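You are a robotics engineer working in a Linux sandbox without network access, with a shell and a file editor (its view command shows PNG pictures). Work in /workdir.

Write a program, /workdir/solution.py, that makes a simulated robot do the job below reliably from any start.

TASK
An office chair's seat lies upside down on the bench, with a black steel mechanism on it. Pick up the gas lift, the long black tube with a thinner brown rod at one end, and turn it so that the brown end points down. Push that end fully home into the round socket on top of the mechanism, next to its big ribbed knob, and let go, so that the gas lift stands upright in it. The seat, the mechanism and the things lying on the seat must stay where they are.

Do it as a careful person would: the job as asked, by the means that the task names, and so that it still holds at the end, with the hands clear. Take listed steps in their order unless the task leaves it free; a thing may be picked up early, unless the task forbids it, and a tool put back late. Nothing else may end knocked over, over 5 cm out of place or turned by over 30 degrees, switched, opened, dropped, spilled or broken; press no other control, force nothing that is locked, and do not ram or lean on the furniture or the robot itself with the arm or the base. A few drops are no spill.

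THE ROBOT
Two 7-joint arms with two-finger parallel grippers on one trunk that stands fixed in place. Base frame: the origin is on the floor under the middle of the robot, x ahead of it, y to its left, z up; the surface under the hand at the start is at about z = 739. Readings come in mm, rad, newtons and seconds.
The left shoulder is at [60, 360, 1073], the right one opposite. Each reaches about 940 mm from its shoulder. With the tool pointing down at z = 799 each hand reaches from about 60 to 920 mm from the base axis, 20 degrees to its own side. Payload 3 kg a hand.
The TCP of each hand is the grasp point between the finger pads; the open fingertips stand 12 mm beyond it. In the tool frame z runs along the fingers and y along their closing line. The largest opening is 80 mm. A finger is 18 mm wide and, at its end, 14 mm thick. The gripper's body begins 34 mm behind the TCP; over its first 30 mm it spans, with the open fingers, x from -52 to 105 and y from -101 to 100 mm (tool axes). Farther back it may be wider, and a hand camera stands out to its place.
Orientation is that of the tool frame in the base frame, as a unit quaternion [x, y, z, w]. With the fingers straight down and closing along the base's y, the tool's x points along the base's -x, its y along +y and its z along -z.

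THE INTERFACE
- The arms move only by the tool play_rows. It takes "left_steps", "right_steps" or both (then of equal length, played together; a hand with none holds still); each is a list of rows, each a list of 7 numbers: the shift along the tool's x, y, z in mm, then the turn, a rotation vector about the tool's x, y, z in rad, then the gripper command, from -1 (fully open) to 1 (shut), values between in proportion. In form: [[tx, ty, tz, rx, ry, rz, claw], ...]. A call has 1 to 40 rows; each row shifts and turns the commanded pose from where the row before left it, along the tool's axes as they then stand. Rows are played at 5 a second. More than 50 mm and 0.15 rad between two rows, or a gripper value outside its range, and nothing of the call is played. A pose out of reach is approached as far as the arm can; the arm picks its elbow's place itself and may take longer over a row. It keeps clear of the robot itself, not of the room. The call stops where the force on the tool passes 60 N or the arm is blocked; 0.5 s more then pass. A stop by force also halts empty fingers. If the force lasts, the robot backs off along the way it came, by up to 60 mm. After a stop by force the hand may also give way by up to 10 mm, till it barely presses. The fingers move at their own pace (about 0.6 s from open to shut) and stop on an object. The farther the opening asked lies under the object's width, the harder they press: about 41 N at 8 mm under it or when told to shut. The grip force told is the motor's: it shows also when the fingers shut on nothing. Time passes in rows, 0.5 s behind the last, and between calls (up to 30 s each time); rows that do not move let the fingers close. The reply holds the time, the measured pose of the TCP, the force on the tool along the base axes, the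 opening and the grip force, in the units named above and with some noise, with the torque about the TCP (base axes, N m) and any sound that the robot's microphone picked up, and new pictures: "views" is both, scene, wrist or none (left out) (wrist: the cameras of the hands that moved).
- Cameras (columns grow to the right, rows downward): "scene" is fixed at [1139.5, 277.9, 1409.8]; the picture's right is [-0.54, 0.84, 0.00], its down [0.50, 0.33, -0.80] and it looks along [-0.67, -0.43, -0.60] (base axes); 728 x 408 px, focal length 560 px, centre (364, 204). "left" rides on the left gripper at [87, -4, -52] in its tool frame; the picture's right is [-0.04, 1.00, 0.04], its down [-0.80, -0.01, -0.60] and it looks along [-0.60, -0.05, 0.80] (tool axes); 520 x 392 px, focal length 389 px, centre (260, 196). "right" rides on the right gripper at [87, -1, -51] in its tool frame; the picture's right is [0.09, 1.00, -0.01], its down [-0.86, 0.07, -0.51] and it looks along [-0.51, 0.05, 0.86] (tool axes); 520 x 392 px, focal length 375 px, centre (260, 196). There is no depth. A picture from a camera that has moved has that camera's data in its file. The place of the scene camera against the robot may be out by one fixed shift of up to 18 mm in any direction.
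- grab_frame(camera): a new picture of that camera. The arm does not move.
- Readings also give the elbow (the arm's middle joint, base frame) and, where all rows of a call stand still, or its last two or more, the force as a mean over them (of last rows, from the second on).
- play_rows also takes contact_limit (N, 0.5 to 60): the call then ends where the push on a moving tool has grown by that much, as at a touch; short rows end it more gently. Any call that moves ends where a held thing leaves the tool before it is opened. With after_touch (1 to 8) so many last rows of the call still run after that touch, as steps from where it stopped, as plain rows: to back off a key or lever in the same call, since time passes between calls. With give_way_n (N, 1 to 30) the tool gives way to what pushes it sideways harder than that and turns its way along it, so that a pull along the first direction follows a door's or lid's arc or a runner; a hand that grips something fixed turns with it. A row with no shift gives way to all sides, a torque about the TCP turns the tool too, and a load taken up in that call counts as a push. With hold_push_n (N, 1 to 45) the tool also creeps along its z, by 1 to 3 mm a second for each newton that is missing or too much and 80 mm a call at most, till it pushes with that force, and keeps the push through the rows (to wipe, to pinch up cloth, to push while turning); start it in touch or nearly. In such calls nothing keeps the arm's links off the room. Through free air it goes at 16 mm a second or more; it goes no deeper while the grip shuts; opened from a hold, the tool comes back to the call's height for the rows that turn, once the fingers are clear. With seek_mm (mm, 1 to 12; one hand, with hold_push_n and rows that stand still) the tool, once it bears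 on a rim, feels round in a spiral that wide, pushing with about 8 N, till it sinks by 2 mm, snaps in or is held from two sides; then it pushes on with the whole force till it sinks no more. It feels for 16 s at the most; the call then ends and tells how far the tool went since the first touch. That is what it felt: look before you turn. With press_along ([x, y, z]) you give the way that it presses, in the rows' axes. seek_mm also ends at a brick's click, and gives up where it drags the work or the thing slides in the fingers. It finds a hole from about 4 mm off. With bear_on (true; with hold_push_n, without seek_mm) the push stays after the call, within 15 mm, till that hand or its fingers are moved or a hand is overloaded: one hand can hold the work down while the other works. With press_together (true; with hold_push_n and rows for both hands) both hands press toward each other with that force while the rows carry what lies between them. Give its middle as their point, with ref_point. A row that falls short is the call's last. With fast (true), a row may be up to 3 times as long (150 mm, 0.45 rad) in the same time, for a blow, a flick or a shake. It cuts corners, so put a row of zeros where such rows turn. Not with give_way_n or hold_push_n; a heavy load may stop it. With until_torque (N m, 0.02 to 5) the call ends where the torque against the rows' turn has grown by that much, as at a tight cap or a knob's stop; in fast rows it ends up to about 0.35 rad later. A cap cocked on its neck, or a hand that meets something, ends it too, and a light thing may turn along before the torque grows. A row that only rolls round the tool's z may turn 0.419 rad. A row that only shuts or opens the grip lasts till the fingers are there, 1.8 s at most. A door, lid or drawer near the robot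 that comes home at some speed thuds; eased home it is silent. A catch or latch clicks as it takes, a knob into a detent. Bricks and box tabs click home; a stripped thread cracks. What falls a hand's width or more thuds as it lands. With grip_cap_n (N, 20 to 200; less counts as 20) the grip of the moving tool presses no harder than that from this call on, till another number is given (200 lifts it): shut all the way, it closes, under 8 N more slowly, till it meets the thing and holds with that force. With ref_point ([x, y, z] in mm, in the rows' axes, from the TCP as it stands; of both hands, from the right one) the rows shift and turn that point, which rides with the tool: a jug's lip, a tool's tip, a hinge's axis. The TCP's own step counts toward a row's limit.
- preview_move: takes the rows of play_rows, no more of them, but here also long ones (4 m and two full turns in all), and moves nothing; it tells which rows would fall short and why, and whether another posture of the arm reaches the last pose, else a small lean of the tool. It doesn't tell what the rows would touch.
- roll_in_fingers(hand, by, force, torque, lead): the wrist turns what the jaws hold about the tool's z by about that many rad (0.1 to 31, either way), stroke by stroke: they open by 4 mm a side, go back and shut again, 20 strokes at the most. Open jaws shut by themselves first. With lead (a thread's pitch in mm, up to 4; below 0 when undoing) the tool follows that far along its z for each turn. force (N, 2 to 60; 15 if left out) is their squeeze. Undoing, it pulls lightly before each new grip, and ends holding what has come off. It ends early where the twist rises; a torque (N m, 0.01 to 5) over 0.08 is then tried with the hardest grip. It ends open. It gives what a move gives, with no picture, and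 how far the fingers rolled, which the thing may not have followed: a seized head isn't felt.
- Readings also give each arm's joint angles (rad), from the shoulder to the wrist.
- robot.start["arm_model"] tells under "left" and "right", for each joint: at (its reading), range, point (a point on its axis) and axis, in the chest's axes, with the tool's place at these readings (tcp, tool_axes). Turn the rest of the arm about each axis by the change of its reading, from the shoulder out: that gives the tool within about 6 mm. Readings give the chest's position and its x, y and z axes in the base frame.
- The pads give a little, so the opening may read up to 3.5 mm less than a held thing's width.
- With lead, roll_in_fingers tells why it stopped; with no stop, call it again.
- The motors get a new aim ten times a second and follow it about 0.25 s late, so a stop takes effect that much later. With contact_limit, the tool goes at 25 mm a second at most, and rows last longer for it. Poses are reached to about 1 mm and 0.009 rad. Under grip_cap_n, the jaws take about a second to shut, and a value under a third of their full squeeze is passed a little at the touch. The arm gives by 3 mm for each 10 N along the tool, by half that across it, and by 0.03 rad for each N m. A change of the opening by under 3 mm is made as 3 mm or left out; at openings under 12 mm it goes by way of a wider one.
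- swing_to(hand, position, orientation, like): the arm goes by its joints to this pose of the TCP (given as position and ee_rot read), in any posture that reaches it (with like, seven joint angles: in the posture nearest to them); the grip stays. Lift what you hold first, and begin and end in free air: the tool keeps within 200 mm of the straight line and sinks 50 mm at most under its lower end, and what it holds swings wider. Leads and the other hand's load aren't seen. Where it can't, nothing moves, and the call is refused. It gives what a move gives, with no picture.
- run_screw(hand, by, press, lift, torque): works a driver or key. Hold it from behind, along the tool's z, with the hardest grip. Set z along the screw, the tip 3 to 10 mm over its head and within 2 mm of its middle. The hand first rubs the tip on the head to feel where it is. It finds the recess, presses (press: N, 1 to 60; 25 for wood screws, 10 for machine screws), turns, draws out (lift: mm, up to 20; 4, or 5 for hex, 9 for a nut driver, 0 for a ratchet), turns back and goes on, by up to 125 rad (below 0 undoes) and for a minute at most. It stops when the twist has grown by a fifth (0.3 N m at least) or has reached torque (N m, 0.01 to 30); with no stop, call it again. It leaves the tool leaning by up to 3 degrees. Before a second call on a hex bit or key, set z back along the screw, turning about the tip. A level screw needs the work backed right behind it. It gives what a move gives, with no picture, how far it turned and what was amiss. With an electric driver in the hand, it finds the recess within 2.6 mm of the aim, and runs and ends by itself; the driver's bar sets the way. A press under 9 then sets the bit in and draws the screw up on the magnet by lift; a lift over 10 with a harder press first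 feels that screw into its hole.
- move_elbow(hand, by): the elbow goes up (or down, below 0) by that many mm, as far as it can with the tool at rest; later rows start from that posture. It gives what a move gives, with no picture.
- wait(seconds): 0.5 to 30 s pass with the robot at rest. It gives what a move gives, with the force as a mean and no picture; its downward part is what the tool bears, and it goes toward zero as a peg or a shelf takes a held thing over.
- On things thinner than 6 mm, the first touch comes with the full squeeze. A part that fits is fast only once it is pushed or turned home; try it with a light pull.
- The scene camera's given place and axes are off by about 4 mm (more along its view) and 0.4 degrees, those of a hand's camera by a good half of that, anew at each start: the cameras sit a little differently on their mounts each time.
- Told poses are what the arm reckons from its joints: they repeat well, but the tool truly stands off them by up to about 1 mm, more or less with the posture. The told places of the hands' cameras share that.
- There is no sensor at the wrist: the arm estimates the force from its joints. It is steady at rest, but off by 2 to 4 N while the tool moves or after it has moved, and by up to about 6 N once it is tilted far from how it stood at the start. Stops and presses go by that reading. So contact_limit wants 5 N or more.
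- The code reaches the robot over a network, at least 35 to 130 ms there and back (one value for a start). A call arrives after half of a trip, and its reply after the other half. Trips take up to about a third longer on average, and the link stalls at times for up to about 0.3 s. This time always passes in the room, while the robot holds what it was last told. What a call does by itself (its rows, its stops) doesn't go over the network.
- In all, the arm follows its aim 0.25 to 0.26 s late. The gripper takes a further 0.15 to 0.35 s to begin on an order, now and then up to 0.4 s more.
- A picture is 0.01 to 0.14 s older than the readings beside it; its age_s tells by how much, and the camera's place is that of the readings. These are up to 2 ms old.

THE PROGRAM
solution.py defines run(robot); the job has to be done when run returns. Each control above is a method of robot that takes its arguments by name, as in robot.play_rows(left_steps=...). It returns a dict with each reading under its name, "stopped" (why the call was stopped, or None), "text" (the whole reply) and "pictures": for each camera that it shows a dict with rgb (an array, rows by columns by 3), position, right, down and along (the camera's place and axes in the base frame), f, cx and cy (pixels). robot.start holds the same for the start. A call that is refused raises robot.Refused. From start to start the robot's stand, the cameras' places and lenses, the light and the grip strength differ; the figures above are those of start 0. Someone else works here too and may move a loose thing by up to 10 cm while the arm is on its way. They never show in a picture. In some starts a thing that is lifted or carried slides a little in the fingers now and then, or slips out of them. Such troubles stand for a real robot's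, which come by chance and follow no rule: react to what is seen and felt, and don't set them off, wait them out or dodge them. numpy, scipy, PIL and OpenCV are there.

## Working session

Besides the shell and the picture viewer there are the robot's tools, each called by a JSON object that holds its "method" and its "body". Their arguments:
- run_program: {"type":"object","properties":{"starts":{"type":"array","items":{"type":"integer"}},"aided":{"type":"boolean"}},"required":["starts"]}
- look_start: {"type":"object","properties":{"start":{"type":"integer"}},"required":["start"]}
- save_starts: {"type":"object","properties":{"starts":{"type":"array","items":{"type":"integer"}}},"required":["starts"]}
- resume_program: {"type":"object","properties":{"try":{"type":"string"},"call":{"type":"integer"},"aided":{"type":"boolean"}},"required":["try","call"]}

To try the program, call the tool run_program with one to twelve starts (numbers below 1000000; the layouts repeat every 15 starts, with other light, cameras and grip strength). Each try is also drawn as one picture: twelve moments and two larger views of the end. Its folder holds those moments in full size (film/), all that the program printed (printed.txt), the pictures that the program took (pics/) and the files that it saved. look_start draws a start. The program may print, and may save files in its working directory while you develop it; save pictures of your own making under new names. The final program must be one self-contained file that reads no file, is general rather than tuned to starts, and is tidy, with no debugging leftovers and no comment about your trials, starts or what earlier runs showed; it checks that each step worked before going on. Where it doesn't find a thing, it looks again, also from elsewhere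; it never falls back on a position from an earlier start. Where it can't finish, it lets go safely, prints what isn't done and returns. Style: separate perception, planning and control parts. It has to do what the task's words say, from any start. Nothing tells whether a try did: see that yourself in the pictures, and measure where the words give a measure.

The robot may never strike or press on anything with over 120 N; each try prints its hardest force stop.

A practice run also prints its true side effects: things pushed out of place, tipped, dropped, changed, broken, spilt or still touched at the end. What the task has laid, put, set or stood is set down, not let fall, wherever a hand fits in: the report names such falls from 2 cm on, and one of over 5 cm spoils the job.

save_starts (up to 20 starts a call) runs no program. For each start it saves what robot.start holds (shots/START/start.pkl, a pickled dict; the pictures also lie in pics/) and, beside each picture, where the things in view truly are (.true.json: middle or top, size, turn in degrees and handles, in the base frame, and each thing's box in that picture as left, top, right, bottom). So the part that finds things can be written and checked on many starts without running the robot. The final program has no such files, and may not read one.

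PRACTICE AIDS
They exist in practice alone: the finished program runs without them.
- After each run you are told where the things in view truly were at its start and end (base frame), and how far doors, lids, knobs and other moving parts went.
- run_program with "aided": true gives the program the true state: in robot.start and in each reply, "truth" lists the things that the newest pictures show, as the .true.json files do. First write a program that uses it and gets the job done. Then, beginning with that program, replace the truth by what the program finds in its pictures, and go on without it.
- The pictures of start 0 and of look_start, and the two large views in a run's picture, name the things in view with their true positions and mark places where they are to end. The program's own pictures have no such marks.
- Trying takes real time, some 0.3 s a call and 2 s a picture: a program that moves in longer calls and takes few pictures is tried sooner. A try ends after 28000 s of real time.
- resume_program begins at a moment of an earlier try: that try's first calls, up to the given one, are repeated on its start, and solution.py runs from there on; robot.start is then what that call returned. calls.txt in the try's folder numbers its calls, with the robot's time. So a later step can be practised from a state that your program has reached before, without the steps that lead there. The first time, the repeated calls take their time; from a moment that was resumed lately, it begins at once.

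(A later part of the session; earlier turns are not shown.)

{"method": "run_program", "body": {"starts": [2,12,0,9], "aided": true}}

```text
start 2: the program ran to its end; ended at 258 s after 212 calls; force stops 0; side effects: none; picture: runs/031_start2/film.png
truly, at the start (base frame, mm): tilt housing middle [757.0, 146.0, 758.0], turned to -0.0 degrees (shut 0.0, open 10.0); tilt tension knob middle [716.0, 146.0, 808.0], turned to 0.0 degrees (shut 0.0, open 720.0); gas lift outer tube middle [566.0, -151.0, 683.0], slid to -0.0 (shut 0.0, open 93.0); gas lift middle [735.0, -163.0, 683.0], turned -94.0 degrees; machine screw middle [669.0, 99.0, 739.0], turned -91.0 degrees; seat height lever middle [791.0, -50.0, 772.0], turned to -0.0 degrees (shut 0.0, open 9.0); machine screw middle [753.0, 224.0, 734.0], turned 79.0 degrees; long cross-head screwdriver middle [658.0, 46.0, 741.0], turned -15.0 degrees; chair tilt mechanism middle [776.0, 145.0, 748.0], turned -91.0 degrees; chair seat middle [771.0, 145.0, 700.0], turned -91.0 degrees; sponge middle [827.0, -390.0, 674.0]; scrubbing brush middle [755.0, -515.0, 702.0], turned -88.0 degrees
truly, at the end (base frame, mm): tilt housing middle [757.0, 145.0, 758.0], turned to -0.0 degrees (shut 0.0, open 10.0); gas lift outer tube middle [798.0, 145.0, 1025.0], slid to -0.0 (shut 0.0, open 93.0); gas lift middle [798.0, 145.0, 855.0], turned 162.0 degrees; seat height lever middle [791.0, -50.0, 772.0], turned to -0.0 degrees (shut 0.0, open 9.0); tilt tension knob middle [716.0, 146.0, 808.0], turned to 0.0 degrees (shut 0.0, open 720.0); machine screw middle [753.0, 224.0, 734.0], turned 79.0 degrees; long cross-head screwdriver middle [658.0, 46.0, 740.0], turned -15.0 degrees; chair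 tilt mechanism middle [776.0, 145.0, 748.0], turned -91.0 degrees; machine screw middle [669.0, 99.0, 739.0], turned -91.0 degrees; chair seat middle [771.0, 145.0, 700.0], turned -91.0 degrees
truly, parts that move: tilt housing turns from 0 (shut) to 10 (open) degrees: -0 at the start, -0 to -0 on the way, -0 at the end; tilt tension knob turns from 0 (shut) to 720 (open) degrees: 0 at the start, 0 to 0 on the way, 0 at the end; gas lift outer tube slides from 0 (shut) to 93 (open) mm: -0 at the start, -0 to -0 on the way, -0 at the end; seat height lever turns from 0 (shut) to 9 (open) degrees: -0 at the start, -0 to -0 on the way, -0 at the end
Setback: the gas lift slipped out of the fingers.
Setback: the fingers met something on their way round the tube.
Setback: the gas lift slipped out of the fingers.
Done: the gas lift stands in the socket, pushed home.

start 12: the program ran to its end; ended at 105 s after 70 calls; force stops 0; side effects: none; picture: runs/031_start12/film.png
truly, at the start (base frame, mm): tilt housing middle [697.0, 194.0, 836.0], turned to -0.0 degrees (shut 0.0, open 10.0); tilt tension knob middle [650.0, 191.0, 892.0], turned to 0.0 degrees (shut 0.0, open 720.0); seat height lever middle [752.0, -21.0, 851.0], turned to -0.0 degrees (shut 0.0, open 9.0); gas lift middle [698.0, -157.0, 751.0], turned -86.0 degrees; machine screw middle [602.0, 135.0, 815.0], turned -86.0 degrees; gas lift outer tube middle [508.0, -169.0, 751.0], slid to -0.0 (shut 0.0, open 105.0); machine screw middle [685.0, 282.0, 809.0], turned 83.0 degrees; chair tilt mechanism middle [717.0, 196.0, 825.0], turned -86.0 degrees; long cross-head screwdriver middle [595.0, 74.0, 817.0], turned -10.0 degrees; chair seat middle [712.0, 195.0, 771.0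], turned -86.0 degrees; sponge middle [871.0, -430.0, 742.0]
truly, at the end (base frame, mm): tilt housing middle [698.0, 190.0, 836.0], turned to -0.0 degrees (shut 0.0, open 10.0); gas lift outer tube middle [744.0, 191.0, 1135.0], slid to -0.0 (shut 0.0, open 105.0); gas lift middle [744.0, 191.0, 945.0], turned -177.0 degrees; tilt tension knob middle [651.0, 188.0, 892.0], turned to 0.0 degrees (shut 0.0, open 720.0); machine screw middle [685.0, 282.0, 809.0], turned 83.0 degrees; machine screw middle [601.0, 134.0, 815.0], turned -86.0 degrees; chair tilt mechanism middle [718.0, 191.0, 825.0], turned -88.0 degrees; seat height lever middle [746.0, -27.0, 851.0], turned to -0.0 degrees (shut 0.0, open 9.0); chair seat middle [712.0, 195.0, 771.0], turned -86.0 degrees; long cross-head screwdriver middle [595.0, 74.0, 817.0], turned -10.0 degrees
truly, parts that move: tilt housing turns from 0 (shut) to 10 (open) degrees: -0 at the start, -0 to -0 on the way, -0 at the end; tilt tension knob turns from 0 (shut) to 720 (open) degrees: 0 at the start, 0 to 0 on the way, 0 at the end; seat height lever turns from 0 (shut) to 9 (open) degrees: -0 at the start, -0 to -0 on the way, -0 at the end; gas lift outer tube slides from 0 (shut) to 105 (open) mm: -0 at the start, -0 to -0 on the way, -0 at the end
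Done: the gas lift stands in the socket, pushed home.

start 0: the program ran to its end; ended at 247 s after 197 calls; force stops 0; side effects: none; picture: runs/031_start0/film.png
truly, at the start (base frame, mm): tilt housing middle [739.0, 71.0, 852.0], turned to -0.0 degrees (shut 0.0, open 10.0); gas lift outer tube middle [777.0, -290.0, 1028.0], slid to -0.0 (shut 0.0, open 106.0); tilt tension knob middle [693.0, 76.0, 908.0], turned to 0.0 degrees (shut 0.0, open 720.0); seat height lever middle [755.0, -154.0, 867.0], turned to -0.0 degrees (shut 0.0, open 9.0); gas lift middle [777.0, -290.0, 835.0], turned -98.0 degrees; machine screw middle [634.0, 29.0, 830.0], turned -97.0 degrees; long cross-head screwdriver middle [616.0, -30.0, 832.0], turned -21.0 degrees; machine screw middle [744.0, 160.0, 824.0], turned 73.0 degrees; oil can middle [551.0, -596.0, 838.0], turned 106.0 degrees; chair tilt mechanism middle [760.0, 68.0, 840.0], turned -97.0 degrees; chair seat middle [754.0, 68.0, 785.0], turned -97.0 degrees; sponge middle [730.0, -544.0, 757.0]
truly, at the end (base frame, mm): tilt housing middle [739.0, 71.0, 852.0], turned to -0.0 degrees (shut 0.0, open 10.0); gas lift outer tube middle [785.0, 65.0, 1154.0], slid to -0.0 (shut 0.0, open 106.0); gas lift middle [785.0, 65.0, 962.0], turned -64.0 degrees; tilt tension knob middle [693.0, 76.0, 908.0], turned to 0.0 degrees (shut 0.0, open 720.0); machine screw middle [744.0, 160.0, 824.0], turned 73.0 degrees; chair tilt mechanism middle [760.0, 68.0, 840.0], turned -97.0 degrees; seat height lever middle [755.0, -154.0, 867.0], turned to -0.0 degrees (shut 0.0, open 9.0); chair seat middle [754.0, 68.0, 785.0], turned -97.0 degrees; long cross-head screwdriver middle [616.0, -30.0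, 832.0], turned -21.0 degrees
truly, parts that move: tilt housing turns from 0 (shut) to 10 (open) degrees: -0 at the start, -0 to -0 on the way, -0 at the end; gas lift outer tube slides from 0 (shut) to 106 (open) mm: -0 at the start, -0 to -0 on the way, -0 at the end; tilt tension knob turns from 0 (shut) to 720 (open) degrees: 0 at the start, 0 to 0 on the way, 0 at the end; seat height lever turns from 0 (shut) to 9 (open) degrees: -0 at the start, -0 to -0 on the way, -0 at the end; castor wheel turns from 0 (shut) to 360 (open) degrees: 0 at the start, 0 to 0 on the way, 0 at the end
Setback: the gas lift slipped out of the fingers.
Setback: the gas lift slipped out of the fingers.
Setback: the gas lift slipped out of the fingers.
Done: the gas lift stands in the socket, pushed home.

start 9: the program ran to its end; ended at 152 s after 116 calls; force stops 0; side effects: none; picture: runs/031_start9/film.png
truly, at the start (base frame, mm): tilt housing middle [685.0, 135.0, 864.0], turned to -0.0 degrees (shut 0.0, open 10.0); gas lift outer tube middle [726.0, -226.0, 1040.0], slid to -0.0 (shut 0.0, open 106.0); gas lift middle [726.0, -226.0, 847.0], turned -90.0 degrees; seat height lever middle [716.0, -88.0, 879.0], turned to -0.0 degrees (shut 0.0, open 9.0); tilt tension knob middle [639.0, 138.0, 920.0], turned to 0.0 degrees (shut 0.0, open 720.0); mug middle [566.0, -387.0, 802.0], turned -173.0 degrees; long cross-head screwdriver middle [569.0, 26.0, 845.0], turned -17.0 degrees; machine screw middle [684.0, 224.0, 836.0], turned 77.0 degrees; chair tilt mechanism middle [707.0, 134.0, 852.0], turned -93.0 degrees; machine screw middle [583.0, 86.0, 842.0], turned -93.0 degrees; chair seat middle [701.0, 134.0, 797.0], turned -93.0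 degrees; sponge middle [782.0, -483.0, 769.0]
truly, at the end (base frame, mm): tilt housing middle [685.0, 135.0, 864.0], turned to -0.0 degrees (shut 0.0, open 10.0); gas lift outer tube middle [731.0, 132.0, 1167.0], slid to -0.0 (shut 0.0, open 106.0); gas lift middle [731.0, 132.0, 974.0], turned -56.0 degrees; tilt tension knob middle [638.0, 138.0, 920.0], turned to 0.0 degrees (shut 0.0, open 720.0); machine screw middle [684.0, 224.0, 836.0], turned 77.0 degrees; seat height lever middle [715.0, -88.0, 879.0], turned to -0.0 degrees (shut 0.0, open 9.0); machine screw middle [583.0, 86.0, 842.0], turned -93.0 degrees; chair tilt mechanism middle [706.0, 134.0, 852.0], turned -93.0 degrees; long cross-head screwdriver middle [568.0, 26.0, 844.0], turned -16.0 degrees; chair seat middle [701.0, 134.0, 797.0], turned -93.0 degrees
truly, parts that move: tilt housing turns from 0 (shut) to 10 (open) degrees: -0 at the start, -0 to -0 on the way, -0 at the end; gas lift outer tube slides from 0 (shut) to 106 (open) mm: -0 at the start, -0 to -0 on the way, -0 at the end; seat height lever turns from 0 (shut) to 9 (open) degrees: -0 at the start, -0 to -0 on the way, -0 at the end; tilt tension knob turns from 0 (shut) to 720 (open) degrees: 0 at the start, 0 to 0 on the way, 0 at the end
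Setback: the gas lift slipped out of the fingers.
Done: the gas lift stands in the socket, pushed home.
```

```bash
cd /workdir && for s in 2 12 0 9; do echo == $s; dev/S 031_start$s 'bring_to|locate_held|find_gas|TROUBLE|line_up<l.*contact' 175 | head -14; done
```

```text
== 2
 >> find_gas_lift lift [ 811.44 -172.69 687.42] ax [-57.13 4.44 0.52] k 0.957 err tip [-7.35 -3.74 4.42] s260 [-13.28 -1.67 6.68] k 1.025
!! TROUBLE the gas lift slipped out of the fingers
 >> find_gas_lift lift [ 756.37 -185.55 688.6 ] ax [-55.21 15.34 -0.08] k 0.950 err tip [-7.76 -3.78 6.6 ] s260 [-11.4 -0.52 6.25] k 1.018
!! TROUBLE the fingers met something on their way round the tube
 >> find_gas_lift lift [ 753.66 -196.74 688.37] ax [-55.16 15.51 0.08] k 0.954 err tip [-7.47 -4.98 6.37] s260 [-11.78 -0.74 6.7 ] k 1.022
131 t 150.5 bring_to_socket r {'contact_limit': 8.0} [ 810.1 -16.7 1065.5] F [-2.1 0.5 -3.7] w 45.8 stopped in row 30 (right hand): the force on the tool changed by as much as
132 t 151.8 bring_to_socket r [ 809.9 -16.7 1106.8] F [-1.8 -0.8 1. ] w 2.1 stopped in row 5 (right hand): the held thing left the tool; the commanded pose is now the measured
!! TROUBLE the gas lift slipped out of the fingers
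 >> find_gas_lift lift [803.94 -14.39 740.9 ] ax [ 0.22 -0. 57.3 ] k 0.910 err tip [-9.06 -3.39 10.9 ] s260 [-8.13 -3.4 4.85] k 0.975
178 t 210.8 bring_to_socket r {'contact_limit': 8.0} [ 789.4 138.6 1179.5] F [-1.4 0. -8.5] w 45.8 
 >> locate_held lift [780.57 142.64 880.31] ax [ 1.39 -0.13 57.28] k 0.936 err tip [-4.94 0.14 1.29] s260 [-3.34 -1.87 1.95] k 1.003
185 t 220.1 line_up<lower_into_socket r {'contact_limit': 8.0} [ 795.6 140. 1128.7] F [-0.6 0.8 -8.1] w 45.5 
 >> locate_held lift [797.47 143.67 827.52] ax [-0.79 0.11 57.29] k 0.936 err tip [-5.52 -2.33 0.5 ] s260 [-3.12 -1.87 1.35] k 1.003
 >> locate_held lift [793.9 142.65 828.93] ax [-1.14 0.25 57.29] k 0.938 err tip [-3.58 -1.86 -0.08] s260 [-4.14 -2.22 1.01] k 1.005
== 12
 >> find_gas_lift lift [ 790.81 -148.37 755.53] ax [-57.19 -3.56 -0.18] k 1.048 err tip [-1.5 2.67 4.53] s260 [-1.03 2.94 3.66] k 0.998
40 t 53.3 bring_to_socket r {'contact_limit': 8.0} [ 771.5 27.7 1171.3] F [-2.9 0.3 -0.5] w 50.3 thud stopped in row 30 (right hand): the force on the tool changed by as much 
41 t 55.1 bring_to_socket r [ 771.6 26.8 1210.4] F [ -2.4 0.4 -10.9] w 50.3 
 >> locate_held lift [768.81 36.31 841.63] ax [ 0.31 -1.67 57.27] k 1.047 err tip [-0.21 5.82 -0.88] s260 [-1.57 -0.66 -1.87] k 0.997
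48 t 72.7 line_up<lower_into_socket r {'contact_limit': 8.0} [ 742.8 199.1 1280.5] F [ -3. -0.5 -10.2] w 50.3 
 >> locate_held lift [739. 195.11 913.67] ax [ 0.72 0.76 57.29] k 1.046 err tip [-0. 0.6 0.16] s260 [ 0.55 -0.09 -0.82] k 0.996
53 t 77.4 line_up<lower_into_socket r {'contact_limit': 8.0} [ 741.3 198.4 1279.7] F [-3.8 -0.3 -9.8] w 50.3 
 >> locate_held lift [743.04 197.18 911.56] ax [ 0. 0.34 57.3 ] k 1.047 err tip [1.04 1.17 0.06] s260 [ 1.04 -0.09 -0.81] k 0.997
== 0
 >> find_gas_lift lift [ 771.71 -287.87 746.99] ax [ 0.31 -0.08 57.3 ] k 1.028 err tip [-5.29 2.13 7.49] s260 [-3.86 1.77 -1.14] k 0.969
!! TROUBLE the gas lift slipped out of the fingers
 >> find_gas_lift lift [ 775.58 -310.17 746.2 ] ax [ 1.18 -0.14 57.29] k 1.022 err tip [ -0.63 -1.96 -26.33] s260 [ -0.35 2.56 -36.55] k 0.963
81 t 92.3 bring_to_socket r {'contact_limit': 8.0} [ 802. -254.1 1319.6] F [-1.9 -0.4 0.6] w 0.0 thud stopped in row 9 (right hand): the held thing left the tool; the commande
!! TROUBLE the gas lift slipped out of the fingers
 >> find_gas_lift lift [ 800.84 -258.56 748.42] ax [ 0.49 -0.05 57.3 ] k 1.025 err tip [ 42.45 147.26 -388.95] s260 [-26.37 -66.24 37.39] k 0.966
127 t 152.6 bring_to_socket r {'contact_limit': 8.0} [ 839.5 -113.7 1314.2] F [-3. -0.8 2.7] w 51.5 thud stopped in row 18 (right hand): the force on the tool changed by as mu
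128 t 154.3 bring_to_socket r [ 839. -113.8 1353.7] F [-3.2 -2.5 1.3] w 0.0 
!! TROUBLE the gas lift slipped out of the fingers
 >> find_gas_lift lift [ 840.01 -111.97 823.7 ] ax [-0.01 -0.22 57.3 ] k 1.042 err tip [-3.99 1.03 5.2 ] s260 [-4.02 -0.03 0.11] k 0.982
174 t 214.7 bring_to_socket r {'contact_limit': 8.0} [ 782.4 63.8 1317.3] F [-2.4 -3. -7.6] w 50.6 
 >> locate_held lift [777.41 68.16 942.08] ax [ 0.8 -0.27 57.29] k 1.068 err tip [-2.6 0.16 -0.43] s260 [-1.6 -1.17 1.31] k 1.006
181 t 222.3 line_up<lower_into_socket r {'contact_limit': 8.0} [ 782.8 63.3 1301.9] F [-2. -1.6 -8.1] w 50.6 
 >> locate_held lift [781.84 65.74 925.8 ] ax [ 0.08 0.22 57.3 ] k 1.068 err tip [-1.66 0.74 -1.7 ] s260 [-2.69 -1.07 0.03] k 1.006
== 9
 >> find_gas_lift lift [ 722.85 -220.36 756.4 ] ax [ 0.18 -0.21 57.3 ] k 1.035 err tip [-3.15 5.64 4.9 ] s260 [-2.29 4.67 -1.79] k 0.976
38 t 47.9 bring_to_socket r {'contact_limit': 8.0} [ 783.2 -24. 1331.8] F [-0.2 -0.4 1.5] w 56.1 thud stopped in row 24 (right hand): the force on the tool changed by as much 
39 t 49.6 bring_to_socket r [ 783.5 -24.2 1371.3] F [-0.1 -0.6 2.6] w 0.0 
!! TROUBLE the gas lift slipped out of the fingers
 >> find_gas_lift lift [776.22 -13.55 836.8 ] ax [ 0.34 -0.21 57.3 ] k 1.040 err tip [-5.78 4.45 5.3 ] s260 [-4.18 3.47 -0.32] k 0.980
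85 t 107.6 bring_to_socket r {'contact_limit': 8.0} [ 726.7 133.1 1332.4] F [-0.5 -0.2 -6.8] w 52.4 
 >> locate_held lift [723.95 136.03 996.17] ax [ 0.39 0.05 57.3 ] k 1.067 err tip [-0.06 2.03 -1.34] s260 [-1.04 2.25 0.21] k 1.006
92 t 116.5 line_up<lower_into_socket r {'contact_limit': 8.0} [ 732. 131.3 1277.5] F [-0.5 -0.7 -5.8] w 52.4 
 >> locate_held lift [731.6 134.61 941.38] ax [ 0.1 -0.09 57.3 ] k 1.066 err tip [-0.4 0.11 -0.12] s260 [0.08 1.11 1.18] k 1.005
 >> locate_held lift [732.07 134.2 937.5 ] ax [-0.04 -0.01 57.3 ] k 1.065 err tip [ 0.07 -0.29 -2. ] s260 [-0.11 1.08 -0.87] k 1.004
```

```bash
cd /workdir && cat mk.sh && wc -l src/* && cat src/a_head.py && cat src/e_job.py
```

```text
#!/bin/sh
cd /workdir; cat src/*.py "$@" > solution.py; python -m py_compile solution.py && wc -l solution.py
  132 src/a_head.py
  427 src/b_perception.py
  128 src/c_planning.py
  154 src/d_control.py
  275 src/e_job.py
 1116 total
"""Stand an office chair's gas lift, brown end down, in the socket of the seat mechanism.

Both hand cameras survey the bench. One hand grips the black tube, turns it upright and, if the socket is
beyond its reach, passes it to the other. The free hand watches rod and socket from two sides to line them
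up. The rod is lowered by feel, pushed home, checked and released.

Parts: geometry, perception, planning, control, the job. Units: mm, rad, N; base frame unless noted.
"""
from contextlib import suppress
from copy import copy
from dataclasses import dataclass
from itertools import combinations, permutations, product

import cv2
import numpy as np
from scipy.spatial.transform import Rotation

# Shape of the gas lift at scale 1, as stations along its axis from the tip of the brown rod.
ROD_END, BAND, LENGTH = 162.0, 170.0, 380.0
ROD_RADIUS, TUBE_RADIUS = 14.0, 25.0
PROFILE = ((0.0, 40.0, ROD_END, ROD_END + 0.1, 330.0, LENGTH),
           (12.1, ROD_RADIUS, ROD_RADIUS, TUBE_RADIUS, TUBE_RADIUS, 22.5))

# Shape of the mechanism at scale 1, measured from the middle of the socket's mouth.
SOCKET_RADIUS, SOCKET_DEPTH = 14.2, 30.0
KNOB_DISTANCE, KNOB_RADIUS, KNOB_RIM, KNOB_HEIGHT = 86.0, 26.0, 26.0, 40.0

# Where the tube is gripped, and the tilts up to which the gas lift counts as standing and as upright.
BALANCE_STATION, PASSING_STATION, HIGH_STATION = 198.0, 258.0, 316.0
STANDING_TILT, UPRIGHT_TILT = 0.5, 0.08

# Heights of the rod's tip over the socket's mouth, and where it is aimed, try by try.
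CARRY_HEIGHT, HOVER_HEIGHT = KNOB_HEIGHT + 40.0, 28.0
AIM_OFFSETS = ((0.0, 0.0), (0.0, 0.0), (1.5, 0.0), (-1.5, 0.0), (0.0, 1.5), (0.0, -1.5))

# Camera places and aims for the survey, from a shoulder: ahead, towards the other arm, up.
SURVEY_EYES = ((280.0, 220.0, 210.0), (350.0, 90.0, 300.0), (280.0, -40.0, 210.0))
SURVEY_TARGETS = ((640.0, 260.0, -280.0), (450.0, 260.0, -330.0), (700.0, -50.0, -280.0))
WATCH_RANGE, WATCH_DIP = 380.0, 0.72

FULL_OPENING, FINGERTIP, PAD_GIVE = 80.0, 12.0, 1.0
TOUCH_FORCE, PUSH_FORCES = 8.0, (25.0, 35.0, 45.0)
ATTEMPTS = 12


class Trouble(Exception):
    """A step did not work; the message tells which."""


class NoRoom(Trouble):
    """Something next to the tube keeps the fingers from going round it."""


# ======================================================================================================
# Geometry
# ======================================================================================================

UP = np.array([0.0, 0.0, 1.0])


def norm(v):
    return np.linalg.norm(v, axis=-1)


def unit(v):
    v = np.asarray(v, float)
    return v / np.maximum(norm(v), 1e-9)[..., None]


def across(v, axis=UP):
    """The part of v that is square to a unit axis."""
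    return v - axis * (v @ axis)


def angle_between(a, b):
    return float(np.arccos(np.clip(unit(a) @ unit(b), -1.0, 1.0)))


def azimuth(v):
    return float(np.arctan2(v[1], v[0]))


def heading(yaw, dip=0.0):
    """Unit vector with the given azimuth that points below the level by dip."""
    return np.array([np.cos(yaw) * np.cos(dip), np.sin(yaw) * np.cos(dip), -np.sin(dip)])


def rotation(vector):
    return Rotation.from_rotvec(vector).as_matrix()


def rotation_vector(matrix):
    return Rotation.from_matrix(matrix).as_rotvec()


def rotation_onto(a, b):
    """The shortest rotation that takes direction a to direction b."""
    return rotation(unit(np.cross(a, b)) * angle_between(a, b))


def axes_from(z, x):
    """Rotation matrix with the given z axis and its x axis as near to x as can be."""
    z = unit(z)
    x = unit(across(np.asarray(x, float), z))
    return np.column_stack([x, np.cross(z, x), z])


@dataclass(frozen=True)
class Pose:
    position: np.ndarray
    axes: np.ndarray

    def __matmul__(self, other):
        return Pose(self.place(other.position), self.axes @ other.axes)

    def inverse(self):
        return Pose(-self.position @ self.axes, self.axes.T)

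    def place(self, points):
        return self.position + np.asarray(points, float) @ self.axes.T

    def shifted(self, by):
        return Pose(self.position + by, self.axes)

    def backed(self, by):
        """This tool pose, drawn back along the fingers."""
        return self.shifted(-by * self.axes[:, 2])

    def at_height(self, z):
        return self.shifted(UP * (z - self.position[2]))




# ======================================================================================================
# The job
# ======================================================================================================

class Job:
    def __init__(self, robot):
        self.link = Link(robot)
        self.hands = [Hand(self.link, "right"), Hand(self.link, "left")]
        self.holder, self.watcher = self.hands
        self.socket = None
        self.held = None            # the gas lift in the frame of the holder's tool
        self.origin = None          # the hand that picked it up, its grip, and how it was found
        self.watch_arc = None       # the watcher stands at its first pose

    def held_lift(self):
        return self.held.placed(self.holder.pose)

    def held_station(self):
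        return self.held.station(np.zeros(3))

    def snapped(self):
        return "snap" in self.link.sounds

    def rod_is_in(self):
        lift = self.held_lift()
        return self.snapped() or (self.socket.bears(lift) and self.socket.depth_of(lift) > 0.5)

    def step_back(self):
        """The hands may start close to a standing gas lift, so they first go straight towards the trunk."""
        for hand in self.hands:
            hand.move(hand.pose.shifted([min(hand.build.rest_pose().position[0] - hand.pose.position[0], 0.0), 0.0, 0.0]))

    def survey(self):
        """Find the socket and the gas lift, looking elsewhere until both are seen."""
        self.step_back()
        views = []
        for attempt in range(len(SURVEY_TARGETS)):
            for hand in self.hands:
                views += hand.look_from(hand.build.survey_poses(attempt))
            lift = find_gas_lift(views[-6:])
            if lift and self.socket and self.socket.bears(lift):
                return lift
            socket = lift and find_socket(views, lift.tip[2])
            if socket:
                self.socket = socket
                return lift
        raise Trouble("the gas lift and the socket were not both found")

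    def take(self, hand, lift, grip):
        """Close a hand on the tube, checking on the way in that the gas lift is still where it was seen."""
        hand.set_opening(grip.opening(lift))
        for distance in grip.stand_offs:
            hand.move(grip.pose(lift).backed(distance))
            lift = follow_gas_lift(lift, grip.station, hand.look())
            if lift is None:
                hand.move(hand.pose.backed(grip.stand_offs[0] - distance))
                raise Trouble("the gas lift is no longer where it was seen")
        hand.grip_opening = grip.opening(lift)
        hand.feel_to(grip.pose(lift))
        if norm(hand.pose.position - grip.pose(lift).position) > 7.0:
            raise NoRoom("the fingers met something on their way round the tube")
        hand.shut()
        self.held = between_pads(lift, hand.pose, hand.reading("grip_width"))

    def roll_clear(self, lift):
        """Roll a lying gas lift a little away from the seat, to make room for a finger."""
        hand = self.holder
        on_top, stroke = rolling_stroke(lift, self.socket)
        hand.withdraw(80.0)
        hand.set_opening(0.0)
        hand.move(on_top.backed(60.0))
        if hand.feel_to(on_top.backed(-15.0)) and norm(hand.pose.position - on_top.position) < 15.0:
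            hand.drag(stroke)
        hand.move(hand.pose.backed(200.0))
        hand.set_opening(FULL_OPENING)

    def choose_grip(self, lift):
        """Make the nearest hand that reaches the gas lift the holder, changing its arm's posture if need be."""
        pairs = sorted(permutations(self.hands), key=lambda pair: norm(pair[0].build.shoulder - lift.point(BAND)))
        for self.holder, self.watcher in pairs:
            self.watcher.rest()
            for turn_first, grip in product((False, True), grips_for(self.holder.build, lift, self.socket)):
                if turn_first:
                    with suppress(Trouble):
                        self.holder.swing(Pose(self.holder.build.rest_pose().position, grip.pose(lift).axes))
                if self.holder.reaches(grip.entry(lift), grip.pose(lift)):
                    return grip
        raise Trouble("no hand reaches the gas lift")

    def pick(self, lift):
        grip = self.choose_grip(lift)
        self.holder.move(grip.entry(lift))
        try:
            self.take(self.holder, lift, grip)
        except NoRoom:
            if lift.tilt() > STANDING_TILT:
                self.roll_clear(lift)
            raise
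        self.origin = self.holder, grip, self.held_lift()

    def raise_upright(self):
        """Hold the gas lift brown end down, higher than the things on the seat."""
        height = self.socket.mouth[2] + CARRY_HEIGHT
        if self.held_lift().tip[2] < height - 20.0:
            *off_the_bench, high = lifting_path(self.holder.pose, self.held_lift(), self.socket)
            self.holder.move(*off_the_bench, pace=Hand.SLOW)
            self.holder.move(high)
        if self.held_lift().tilt() > STANDING_TILT:
            tip = self.holder.pose.at_height(height).position
            self.holder.travel(upright_pose(self.held, tip, self.holder.build.level_yaws(tip)[0]))

    def pass_over(self, station):
        """Hand the upright gas lift to the other hand, which takes it from the opposite side."""
        giver, taker = self.holder, self.watcher
        yaw = giver.build.inward * np.pi / 2.0
        if not giver.carry(upright_pose(self.held, meeting_place(self.socket), yaw)):
            raise Trouble("the gas lift touched something on its way to the other hand")
        lift, grip = self.held_lift(), side_grip(station, -yaw)
        aslant, opposite = (side_grip(PASSING_STATION, -share * yaw).pose(lift).backed(240.0) for share in (0.7, 1.0))
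        taker.travel(aslant, opposite, grip.pose(lift))
        self.take(taker, locate_held(lift, self.held_station(), taker.look_from([aslant, opposite])), grip)
        self.holder, self.watcher = taker, giver
        giver.withdraw(230.0)
        giver.rest()

    def insertion_yaw(self):
        build = self.holder.build
        return next((yaw for yaw in build.level_yaws(self.socket.mouth)
                     if self.holder.reaches(*insertion_path(build, self.held, self.socket, yaw))), None)

    def bring_to_socket(self):
        yaw = self.insertion_yaw()
        if yaw is None and self.holder is self.origin[0]:
            self.pass_over(PASSING_STATION)
            yaw = self.insertion_yaw()
        if yaw is None:
            raise Trouble("no hand reaches the socket")
        path = carrying_path(self.held, self.held_lift().tip, self.socket, yaw)
        self.holder.carry(*(path if self.holder.reaches(*path) else path[1:]))

    def watch(self):
        """Views of the socket from both ends of the watcher's arc."""
        if self.watch_arc is None:
            arcs = self.watcher.build.watch_arcs(self.socket, self.holder.yaw)
            self.watch_arc = next((arc for arc in arcs if self.watcher.reaches(*arc)), None)
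            if self.watch_arc is None:
                raise Trouble("the free hand can't get a view of the socket")
            self.watcher.move(self.watch_arc[0])
        first = self.watcher.look()
        self.watcher.move(*self.watch_arc[1:])
        self.watch_arc.reverse()
        return [first, self.watcher.look()]

    def line_up(self, offset):
        """Hold the rod upright just over the socket's mouth."""
        for _ in range(8):
            self.socket, lift = locate_together(self.socket, self.held_lift(), self.held_station(), self.watch())
            self.held = lift.placed(self.holder.pose.inverse())
            hover = self.socket.mouth + np.r_[offset, HOVER_HEIGHT]
            if lift.tilt() > 0.015 or norm(hover - lift.tip) > 15.0:
                risen, *onward = hovering_path(self.held, self.holder.pose, hover)
                self.holder.move(risen, pace=Hand.SLOW)
                self.holder.carry(*onward)
                continue
            self.holder.shift(hover - lift.tip)
            if norm(across(hover - lift.tip)) < 3.0:
                return
        raise Trouble("the rod could not be lined up with the socket")

    def lower_into_socket(self):
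        """Lower the rod by feel. If it lands on the rim, lift it, look again and aim a little differently."""
        for offset in AIM_OFFSETS:
            self.line_up(offset)
            hover = self.holder.pose
            self.holder.feel_to(hover.shifted(-(HOVER_HEIGHT + SOCKET_DEPTH * self.held.scale + 4.0) * UP))
            if self.rod_is_in():
                return
            self.holder.move(self.holder.pose.at_height(hover.position[2]), pace=Hand.SLOW)
        raise Trouble("the rod keeps landing on the socket's rim")

    def settle(self, sway):
        """Held stiffly the rod catches just short of the bottom. Free to lean, it finds the middle and sinks."""
        self.holder.set_opening(FULL_OPENING)
        if sway:
            pose = self.holder.pose
            self.holder.move(*(pose.shifted(by * pose.axes[:, 1]) for by in (sway, -sway, 0.0)), pace=Hand.CREEP)
        self.link.call("wait", seconds=1.0)
        self.holder.shut()

    def push_home(self):
        for sway in (0.0, 12.0, 20.0):
            if not self.snapped():
                self.settle(sway)
            for force in PUSH_FORCES:
                self.holder.push_down(force)
                if self.snapped():
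                    break
            self.holder.push_down(TOUCH_FORCE)
            if self.snapped():
                return
        raise Trouble("the rod is in the socket but has not snapped home")

    def let_go(self):
        """Release the gas lift and see that it stands in the socket by itself."""
        lift = self.held_lift()
        self.holder.grip_opening = FULL_OPENING
        self.holder.withdraw(150.0)
        lift = check_gas_lift(lift, self.watch())
        if lift is None or not self.socket.bears(lift):
            raise Trouble("the gas lift is not seen standing in the socket")

    def carry_on(self):
        """Do what is left of the job."""
        if not self.holder.holds_tube():
            lift = self.survey()
            if self.snapped() and self.socket.bears(lift):
                return
            self.pick(lift)
        if not self.rod_is_in():
            self.raise_upright()
            self.bring_to_socket()
            self.lower_into_socket()
        self.push_home()
        self.let_go()

    def clear_empty_hands(self):
        """Let things come to rest, and take each hand that holds nothing away from the work."""
        self.link.call("wait", seconds=1.0)
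        self.watch_arc = None
        for hand in (self.watcher, self.holder):
            if hand is self.watcher or not hand.holds_tube():
                hand.withdraw(230.0)
                hand.rest()

    def put_back(self):
        """Set the gas lift down as it was found, with the hand that took it from there."""
        picker, grip, lift = self.origin
        self.raise_upright()
        if self.holder is not picker:
            self.pass_over(grip.station)
        pose = holding_pose(self.held, lift.tip, lift.axis, grip.way)
        low, raised, high = lifting_path(pose, lift, self.socket)
        picker.move(picker.pose.shifted(across(high.position - picker.pose.position)))
        picker.travel(high)
        picker.move(raised, low)
        picker.feel_to(pose.shifted(-10.0 * UP))
        picker.grip_opening = grip.opening(lift)

    def give_up(self):
        """Let go safely: in the socket if the rod is in it, else where the gas lift came from."""
        self.clear_empty_hands()
        if self.holder.holds_tube():
            if not self.rod_is_in():
                self.put_back()
            self.holder.withdraw(230.0)


def run(robot):
    job = Job(robot)
    for attempt in range(ATTEMPTS):
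        try:
            if attempt:
                job.clear_empty_hands()
            job.carry_on()
            print("Done: the gas lift stands in the socket, pushed home.")
            return
        except Trouble as trouble:
            print(f"Setback: {trouble}.")
    try:
        job.give_up()
    except Trouble as trouble:
        print(f"The gas lift could not be put back: {trouble}.")
    print("Not done: the gas lift is not home in the socket.")
```

```bash
cd /workdir && cat src/c_planning.py src/d_control.py
```

```text
# ======================================================================================================
# Planning
# ======================================================================================================

@dataclass(frozen=True)
class Build:
    """What planning needs to know of an arm. inward is the sign of y that points to the other arm."""
    shoulder: np.ndarray
    inward: float
    camera: Pose

    def viewing_pose(self, eye, target):
        along = unit(target - eye)
        return Pose(eye, axes_from(along, np.cross(UP, along))) @ self.camera.inverse()

    def rest_pose(self):
        return Pose(self.shoulder + [370.0, 0.0, 180.0], axes_from(-UP, [-1.0, 0.0, 0.0]))

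    def survey_poses(self, attempt):
        """Three views of the bench from above its near side; each attempt aims at another part of it."""
        mirror = np.array([1.0, self.inward, 1.0])
        target = self.shoulder + mirror * SURVEY_TARGETS[attempt]
        return [self.viewing_pose(self.shoulder + mirror * eye, target) for eye in SURVEY_EYES]

    def level_yaws(self, point):
        """Ways for level fingers to point at a place. Straight out from the shoulder the wrist would lock."""
        return azimuth(point - self.shoulder) + self.inward * np.radians([48.0, 39.0, 30.0])

    def watch_arcs(self, socket, holder_yaw):
        """Arcs of poses that look at the socket, each well clear of a hand that holds the gas lift over it."""
        for first, last in ((125.0, 175.0), (110.0, 160.0), (97.0, 143.0), (85.0, 125.0)):
            yaws = holder_yaw + self.inward * np.radians(np.linspace(first, last, 3))
            yield [self.viewing_pose(socket.mouth - WATCH_RANGE * heading(yaw, WATCH_DIP), socket.mouth + 50.0 * UP)
                   for yaw in yaws]


@dataclass(frozen=True)
class Grip:
    """A way to take the tube: where along it, from which direction, and from how far to look on the way."""
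    station: float
    way: np.ndarray
    stand_offs: tuple
    spare_opening: float

    def pose(self, lift):
        return Pose(lift.point(self.station), axes_from(across(self.way, lift.axis), lift.axis)).backed(1.0)

    def entry(self, lift):
        """A pose before the grip that stays clear of the gas lift even if that has been moved."""
        pose = self.pose(lift).backed(230.0)
        return pose.at_height(max(pose.position[2], lift.point(LENGTH)[2] + 50.0))

    def opening(self, lift):
        return min(2.0 * TUBE_RADIUS * lift.scale + self.spare_opening, FULL_OPENING)


def side_grip(station, yaw):
    return Grip(station, heading(yaw), (200.0, 120.0, 65.0), FULL_OPENING)


def side_towards(lift, point):
    """The level direction across a lying gas lift that faces a point."""
    side = unit(np.cross(lift.axis, UP))
    return side * np.copysign(1.0, side @ (point - lift.tip))


def grips_for(build, lift, socket):
    """Ways to pick the gas lift up, best first.

    A standing one is taken high up, over the things around it. A lying one is taken at its centre of mass,
    with the wrist leaning so that the hand's body clears the seat."""
    if lift.tilt() < STANDING_TILT:
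        return [side_grip(HIGH_STATION, yaw) for yaw in build.level_yaws(lift.tip)]
    to_seat = side_towards(lift, socket.mouth)
    outward = unit(across(lift.point(BALANCE_STATION) - build.shoulder))
    return [Grip(BALANCE_STATION, unit(lean - UP), (220.0, 130.0, 65.0), 17.0)
            for lean in (0.18 * to_seat, 0.35 * to_seat, 0.0 * to_seat, 0.5 * outward)]


def rolling_stroke(lift, socket):
    """Where shut fingertips bear on top of a lying tube, and their shift that rolls it away from the seat."""
    pose = Pose(lift.point(BALANCE_STATION), axes_from(across(-UP, lift.axis), lift.axis))
    return pose.backed(lift.radius(BALANCE_STATION) + FINGERTIP), -36.0 * side_towards(lift, socket.mouth)


def lifting_path(pose, lift, socket):
    """Up a little, out from under the seat's lever, and up over everything on the seat."""
    away = unit(across(lift.tip - socket.mouth))
    raised = pose.shifted(35.0 * UP + 20.0 * away)
    rise = max(socket.mouth[2] + CARRY_HEIGHT - lift.tip[2] - 35.0, 10.0)
    return [pose.shifted(15.0 * UP), raised, raised.shifted(rise * UP)]


def holding_pose(held, tip, axis, way):
    """The tool pose, with the fingers pointing a way, that puts the held gas lift (in the tool's frame) at a place."""
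    axes = axes_from(axis, way) @ axes_from(held.axis, [0.0, 0.0, 1.0]).T
    return Pose(tip - axes @ held.tip, axes)


def upright_pose(held, tip, yaw):
    return holding_pose(held, tip, UP, heading(yaw))


def carrying_path(held, tip, socket, yaw):
    """From where the tip is to over the socket, by way of the seat's far half, past the lever and the tools."""
    over = socket.mouth + CARRY_HEIGHT * UP
    beside = over + [65.0, np.clip(tip[1] - over[1], -130.0, 130.0), 0.0]
    return [upright_pose(held, place, yaw) for place in (beside, over)]


def hovering_path(held, pose, hover):
    """Up until the tip is clear, across and upright, and down until the tip is at the hovering place."""
    tip, goal = held.placed(pose).tip, upright_pose(held, hover, azimuth(pose.axes[:, 2]))
    height = max(tip[2], hover[2] + (KNOB_HEIGHT if norm(across(hover - tip)) > 30.0 else 0.0))
    return [pose.shifted((height - tip[2]) * UP), goal.shifted((height - hover[2]) * UP), goal]


def insertion_path(build, held, socket, yaw):
    """The way over and into the socket, with some room to spare for corrections."""
    mouth = socket.mouth + 20.0 * unit(across(socket.mouth - build.shoulder))
    return [upright_pose(held, mouth + height * UP, yaw) for height in (CARRY_HEIGHT, -2.0 * SOCKET_DEPTH)]


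def meeting_place(socket):
    """Where the rod's tip hangs while both hands can reach the tube."""
    return np.array([600.0, 0.0, socket.mouth[2] + CARRY_HEIGHT])


# ======================================================================================================
# Control
# ======================================================================================================

class Link:
    """The robot, with its newest readings and all the sounds heard so far."""

    def __init__(self, robot):
        self.robot = robot
        self.readings = dict(robot.start)
        self.sounds = ""

    def call(self, control, **arguments):
        try:
            reply = getattr(self.robot, control)(**arguments)
        except self.robot.Refused as refusal:
            raise Trouble(f"the robot refused {control}: {refusal}") from refusal
        self.readings.update(reply)
        self.sounds += str(reply.get("heard") or "")
        return reply


class Hand:
    FAST, CARRY, SLOW, CREEP = (45.0, 0.14), (28.0, 0.1), (10.0, 0.04), (5.0, 0.03)    # mm and rad a row

    def __init__(self, link, side):
        self.link, self.side = link, side
        self.claw = -1.0
        self.grip_opening = None    # the opening that frees the tube, while the fingers are at or around it
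        start = link.readings
        shoulder = start["chest position"] + np.array(start["arm_model"][side]["point"][0]) @ start["chest axes"]
        self.build = Build(shoulder, -np.sign(shoulder[1]), self.pose.inverse() @ View(start["pictures"][side]).pose)
        self.easy_posture = self.reading("joint angles")

    def reading(self, name):
        return np.array(self.link.readings[f"{self.side}_{name}"], float)

    @property
    def pose(self):
        return Pose(self.reading("position"), Rotation.from_quat(self.reading("ee_rot")).as_matrix())

    @property
    def yaw(self):
        return azimuth(self.pose.axes[:, 2])

    def holds_tube(self):
        return self.claw > 0.0 and 1.6 * TUBE_RADIUS < self.reading("grip_width") < 2.4 * TUBE_RADIUS

    def look(self):
        return View(self.link.call("grab_frame", camera=self.side)["pictures"][self.side])

    def look_from(self, poses):
        views = []
        for pose in poses:
            self.travel(pose)
            views.append(self.look())
        return views

    def still_rows(self, count):
        return [[0.0] * 6 + [self.claw]] * count

    def rows_through(self, path, pace):
        rows, start = [], self.pose
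        for goal in path:
            shift, turn = goal.position - start.position, rotation_vector(start.axes.T @ goal.axes)
            count = int(max(norm(shift) / pace[0], norm(turn) / pace[1])) + 1
            rows += [np.r_[shift @ start.axes @ rotation(turn * i / count) / count, turn / count, self.claw].tolist()
                     for i in range(count)]
            start = goal
        return rows

    def reaches(self, *path):
        rows = self.rows_through(path, (120.0, 0.35))
        return "fall short" not in self.link.call("preview_move", **{f"{self.side}_steps": rows})["text"]

    def play(self, rows, **options):
        """Play rows and tell why they were stopped, or None."""
        held, stopped = self.holds_tube(), None
        for first in range(0, len(rows), 40):
            stopped = self.link.call("play_rows", **{f"{self.side}_steps": rows[first:first + 40]}, **options)["stopped"]
            if held and not self.holds_tube():
                raise Trouble("the gas lift slipped out of the fingers")
            if stopped:
                break
        return stopped

    def move(self, *path, pace=None):
        pace = pace or (self.CARRY if self.holds_tube() else self.FAST)
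        stopped = self.play(self.rows_through(path, pace) + self.still_rows(1))
        if stopped:
            raise Trouble(f"a free move was {stopped}")
        if norm(self.pose.position - path[-1].position) > 15.0:
            raise Trouble("the arm fell short of its goal")

    def shift(self, by):
        """Shift precisely. The tool is not turned, since its orientation is read too coarsely for a long load."""
        goal = self.pose.position + by
        for _ in range(3):
            self.move(self.pose.shifted(goal - self.pose.position), pace=self.SLOW)
            if norm(across(goal - self.pose.position)) < 0.3:
                break

    def swing(self, pose):
        self.link.call("swing_to", hand=self.side, position=pose.position.tolist(),
                       orientation=Rotation.from_matrix(pose.axes).as_quat().tolist(), like=self.easy_posture.tolist())

    def travel(self, pose, *onward):
        """Go to a pose in free air: straight if the joints allow that and the onward path, else by another posture."""
        if self.reaches(pose, *onward):
            self.move(pose)
        else:
            self.swing(pose)

    def feel_to(self, *path, pace=CREEP):
        """Move slowly along a path, stopping at a touch. Tells whether there was one."""
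        return bool(self.play(self.rows_through(path, pace), contact_limit=TOUCH_FORCE))

    def carry(self, *path):
        """Carry the load by feel. If it touches anything, stop and lift it off. Tells whether it arrived."""
        touched = self.feel_to(*path, pace=self.SLOW)
        if touched:
            self.move(self.pose.shifted(40.0 * UP), pace=self.SLOW)
        return not touched

    def drag(self, by):
        """Shift while the fingertips bear lightly on what they touch."""
        self.play(self.still_rows(3) + self.rows_through([self.pose.shifted(by)], self.CREEP), hold_push_n=TOUCH_FORCE)

    def push_down(self, force):
        self.play(self.still_rows(10), hold_push_n=force, press_along=(-UP @ self.pose.axes).tolist())

    def set_opening(self, opening):
        self.claw = float(1.0 - 2.0 * opening / FULL_OPENING)
        self.play(self.still_rows(3))

    def shut(self):
        self.set_opening(0.0)
        if not self.holds_tube():
            raise Trouble("the fingers did not get hold of the tube")

    def withdraw(self, distance):
        """If the fingers are at the tube, open them and draw them straight back from it."""
        if self.grip_opening is not None:
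            self.set_opening(self.grip_opening)
            self.move(self.pose.backed(60.0), pace=self.SLOW)
            self.grip_opening = None
            self.move(self.pose.backed(distance - 60.0))

    def rest(self):
        self.travel(self.build.rest_pose())
        if np.abs(self.reading("joint angles") - self.easy_posture).max() > 1.5:
            self.swing(self.build.rest_pose())
```

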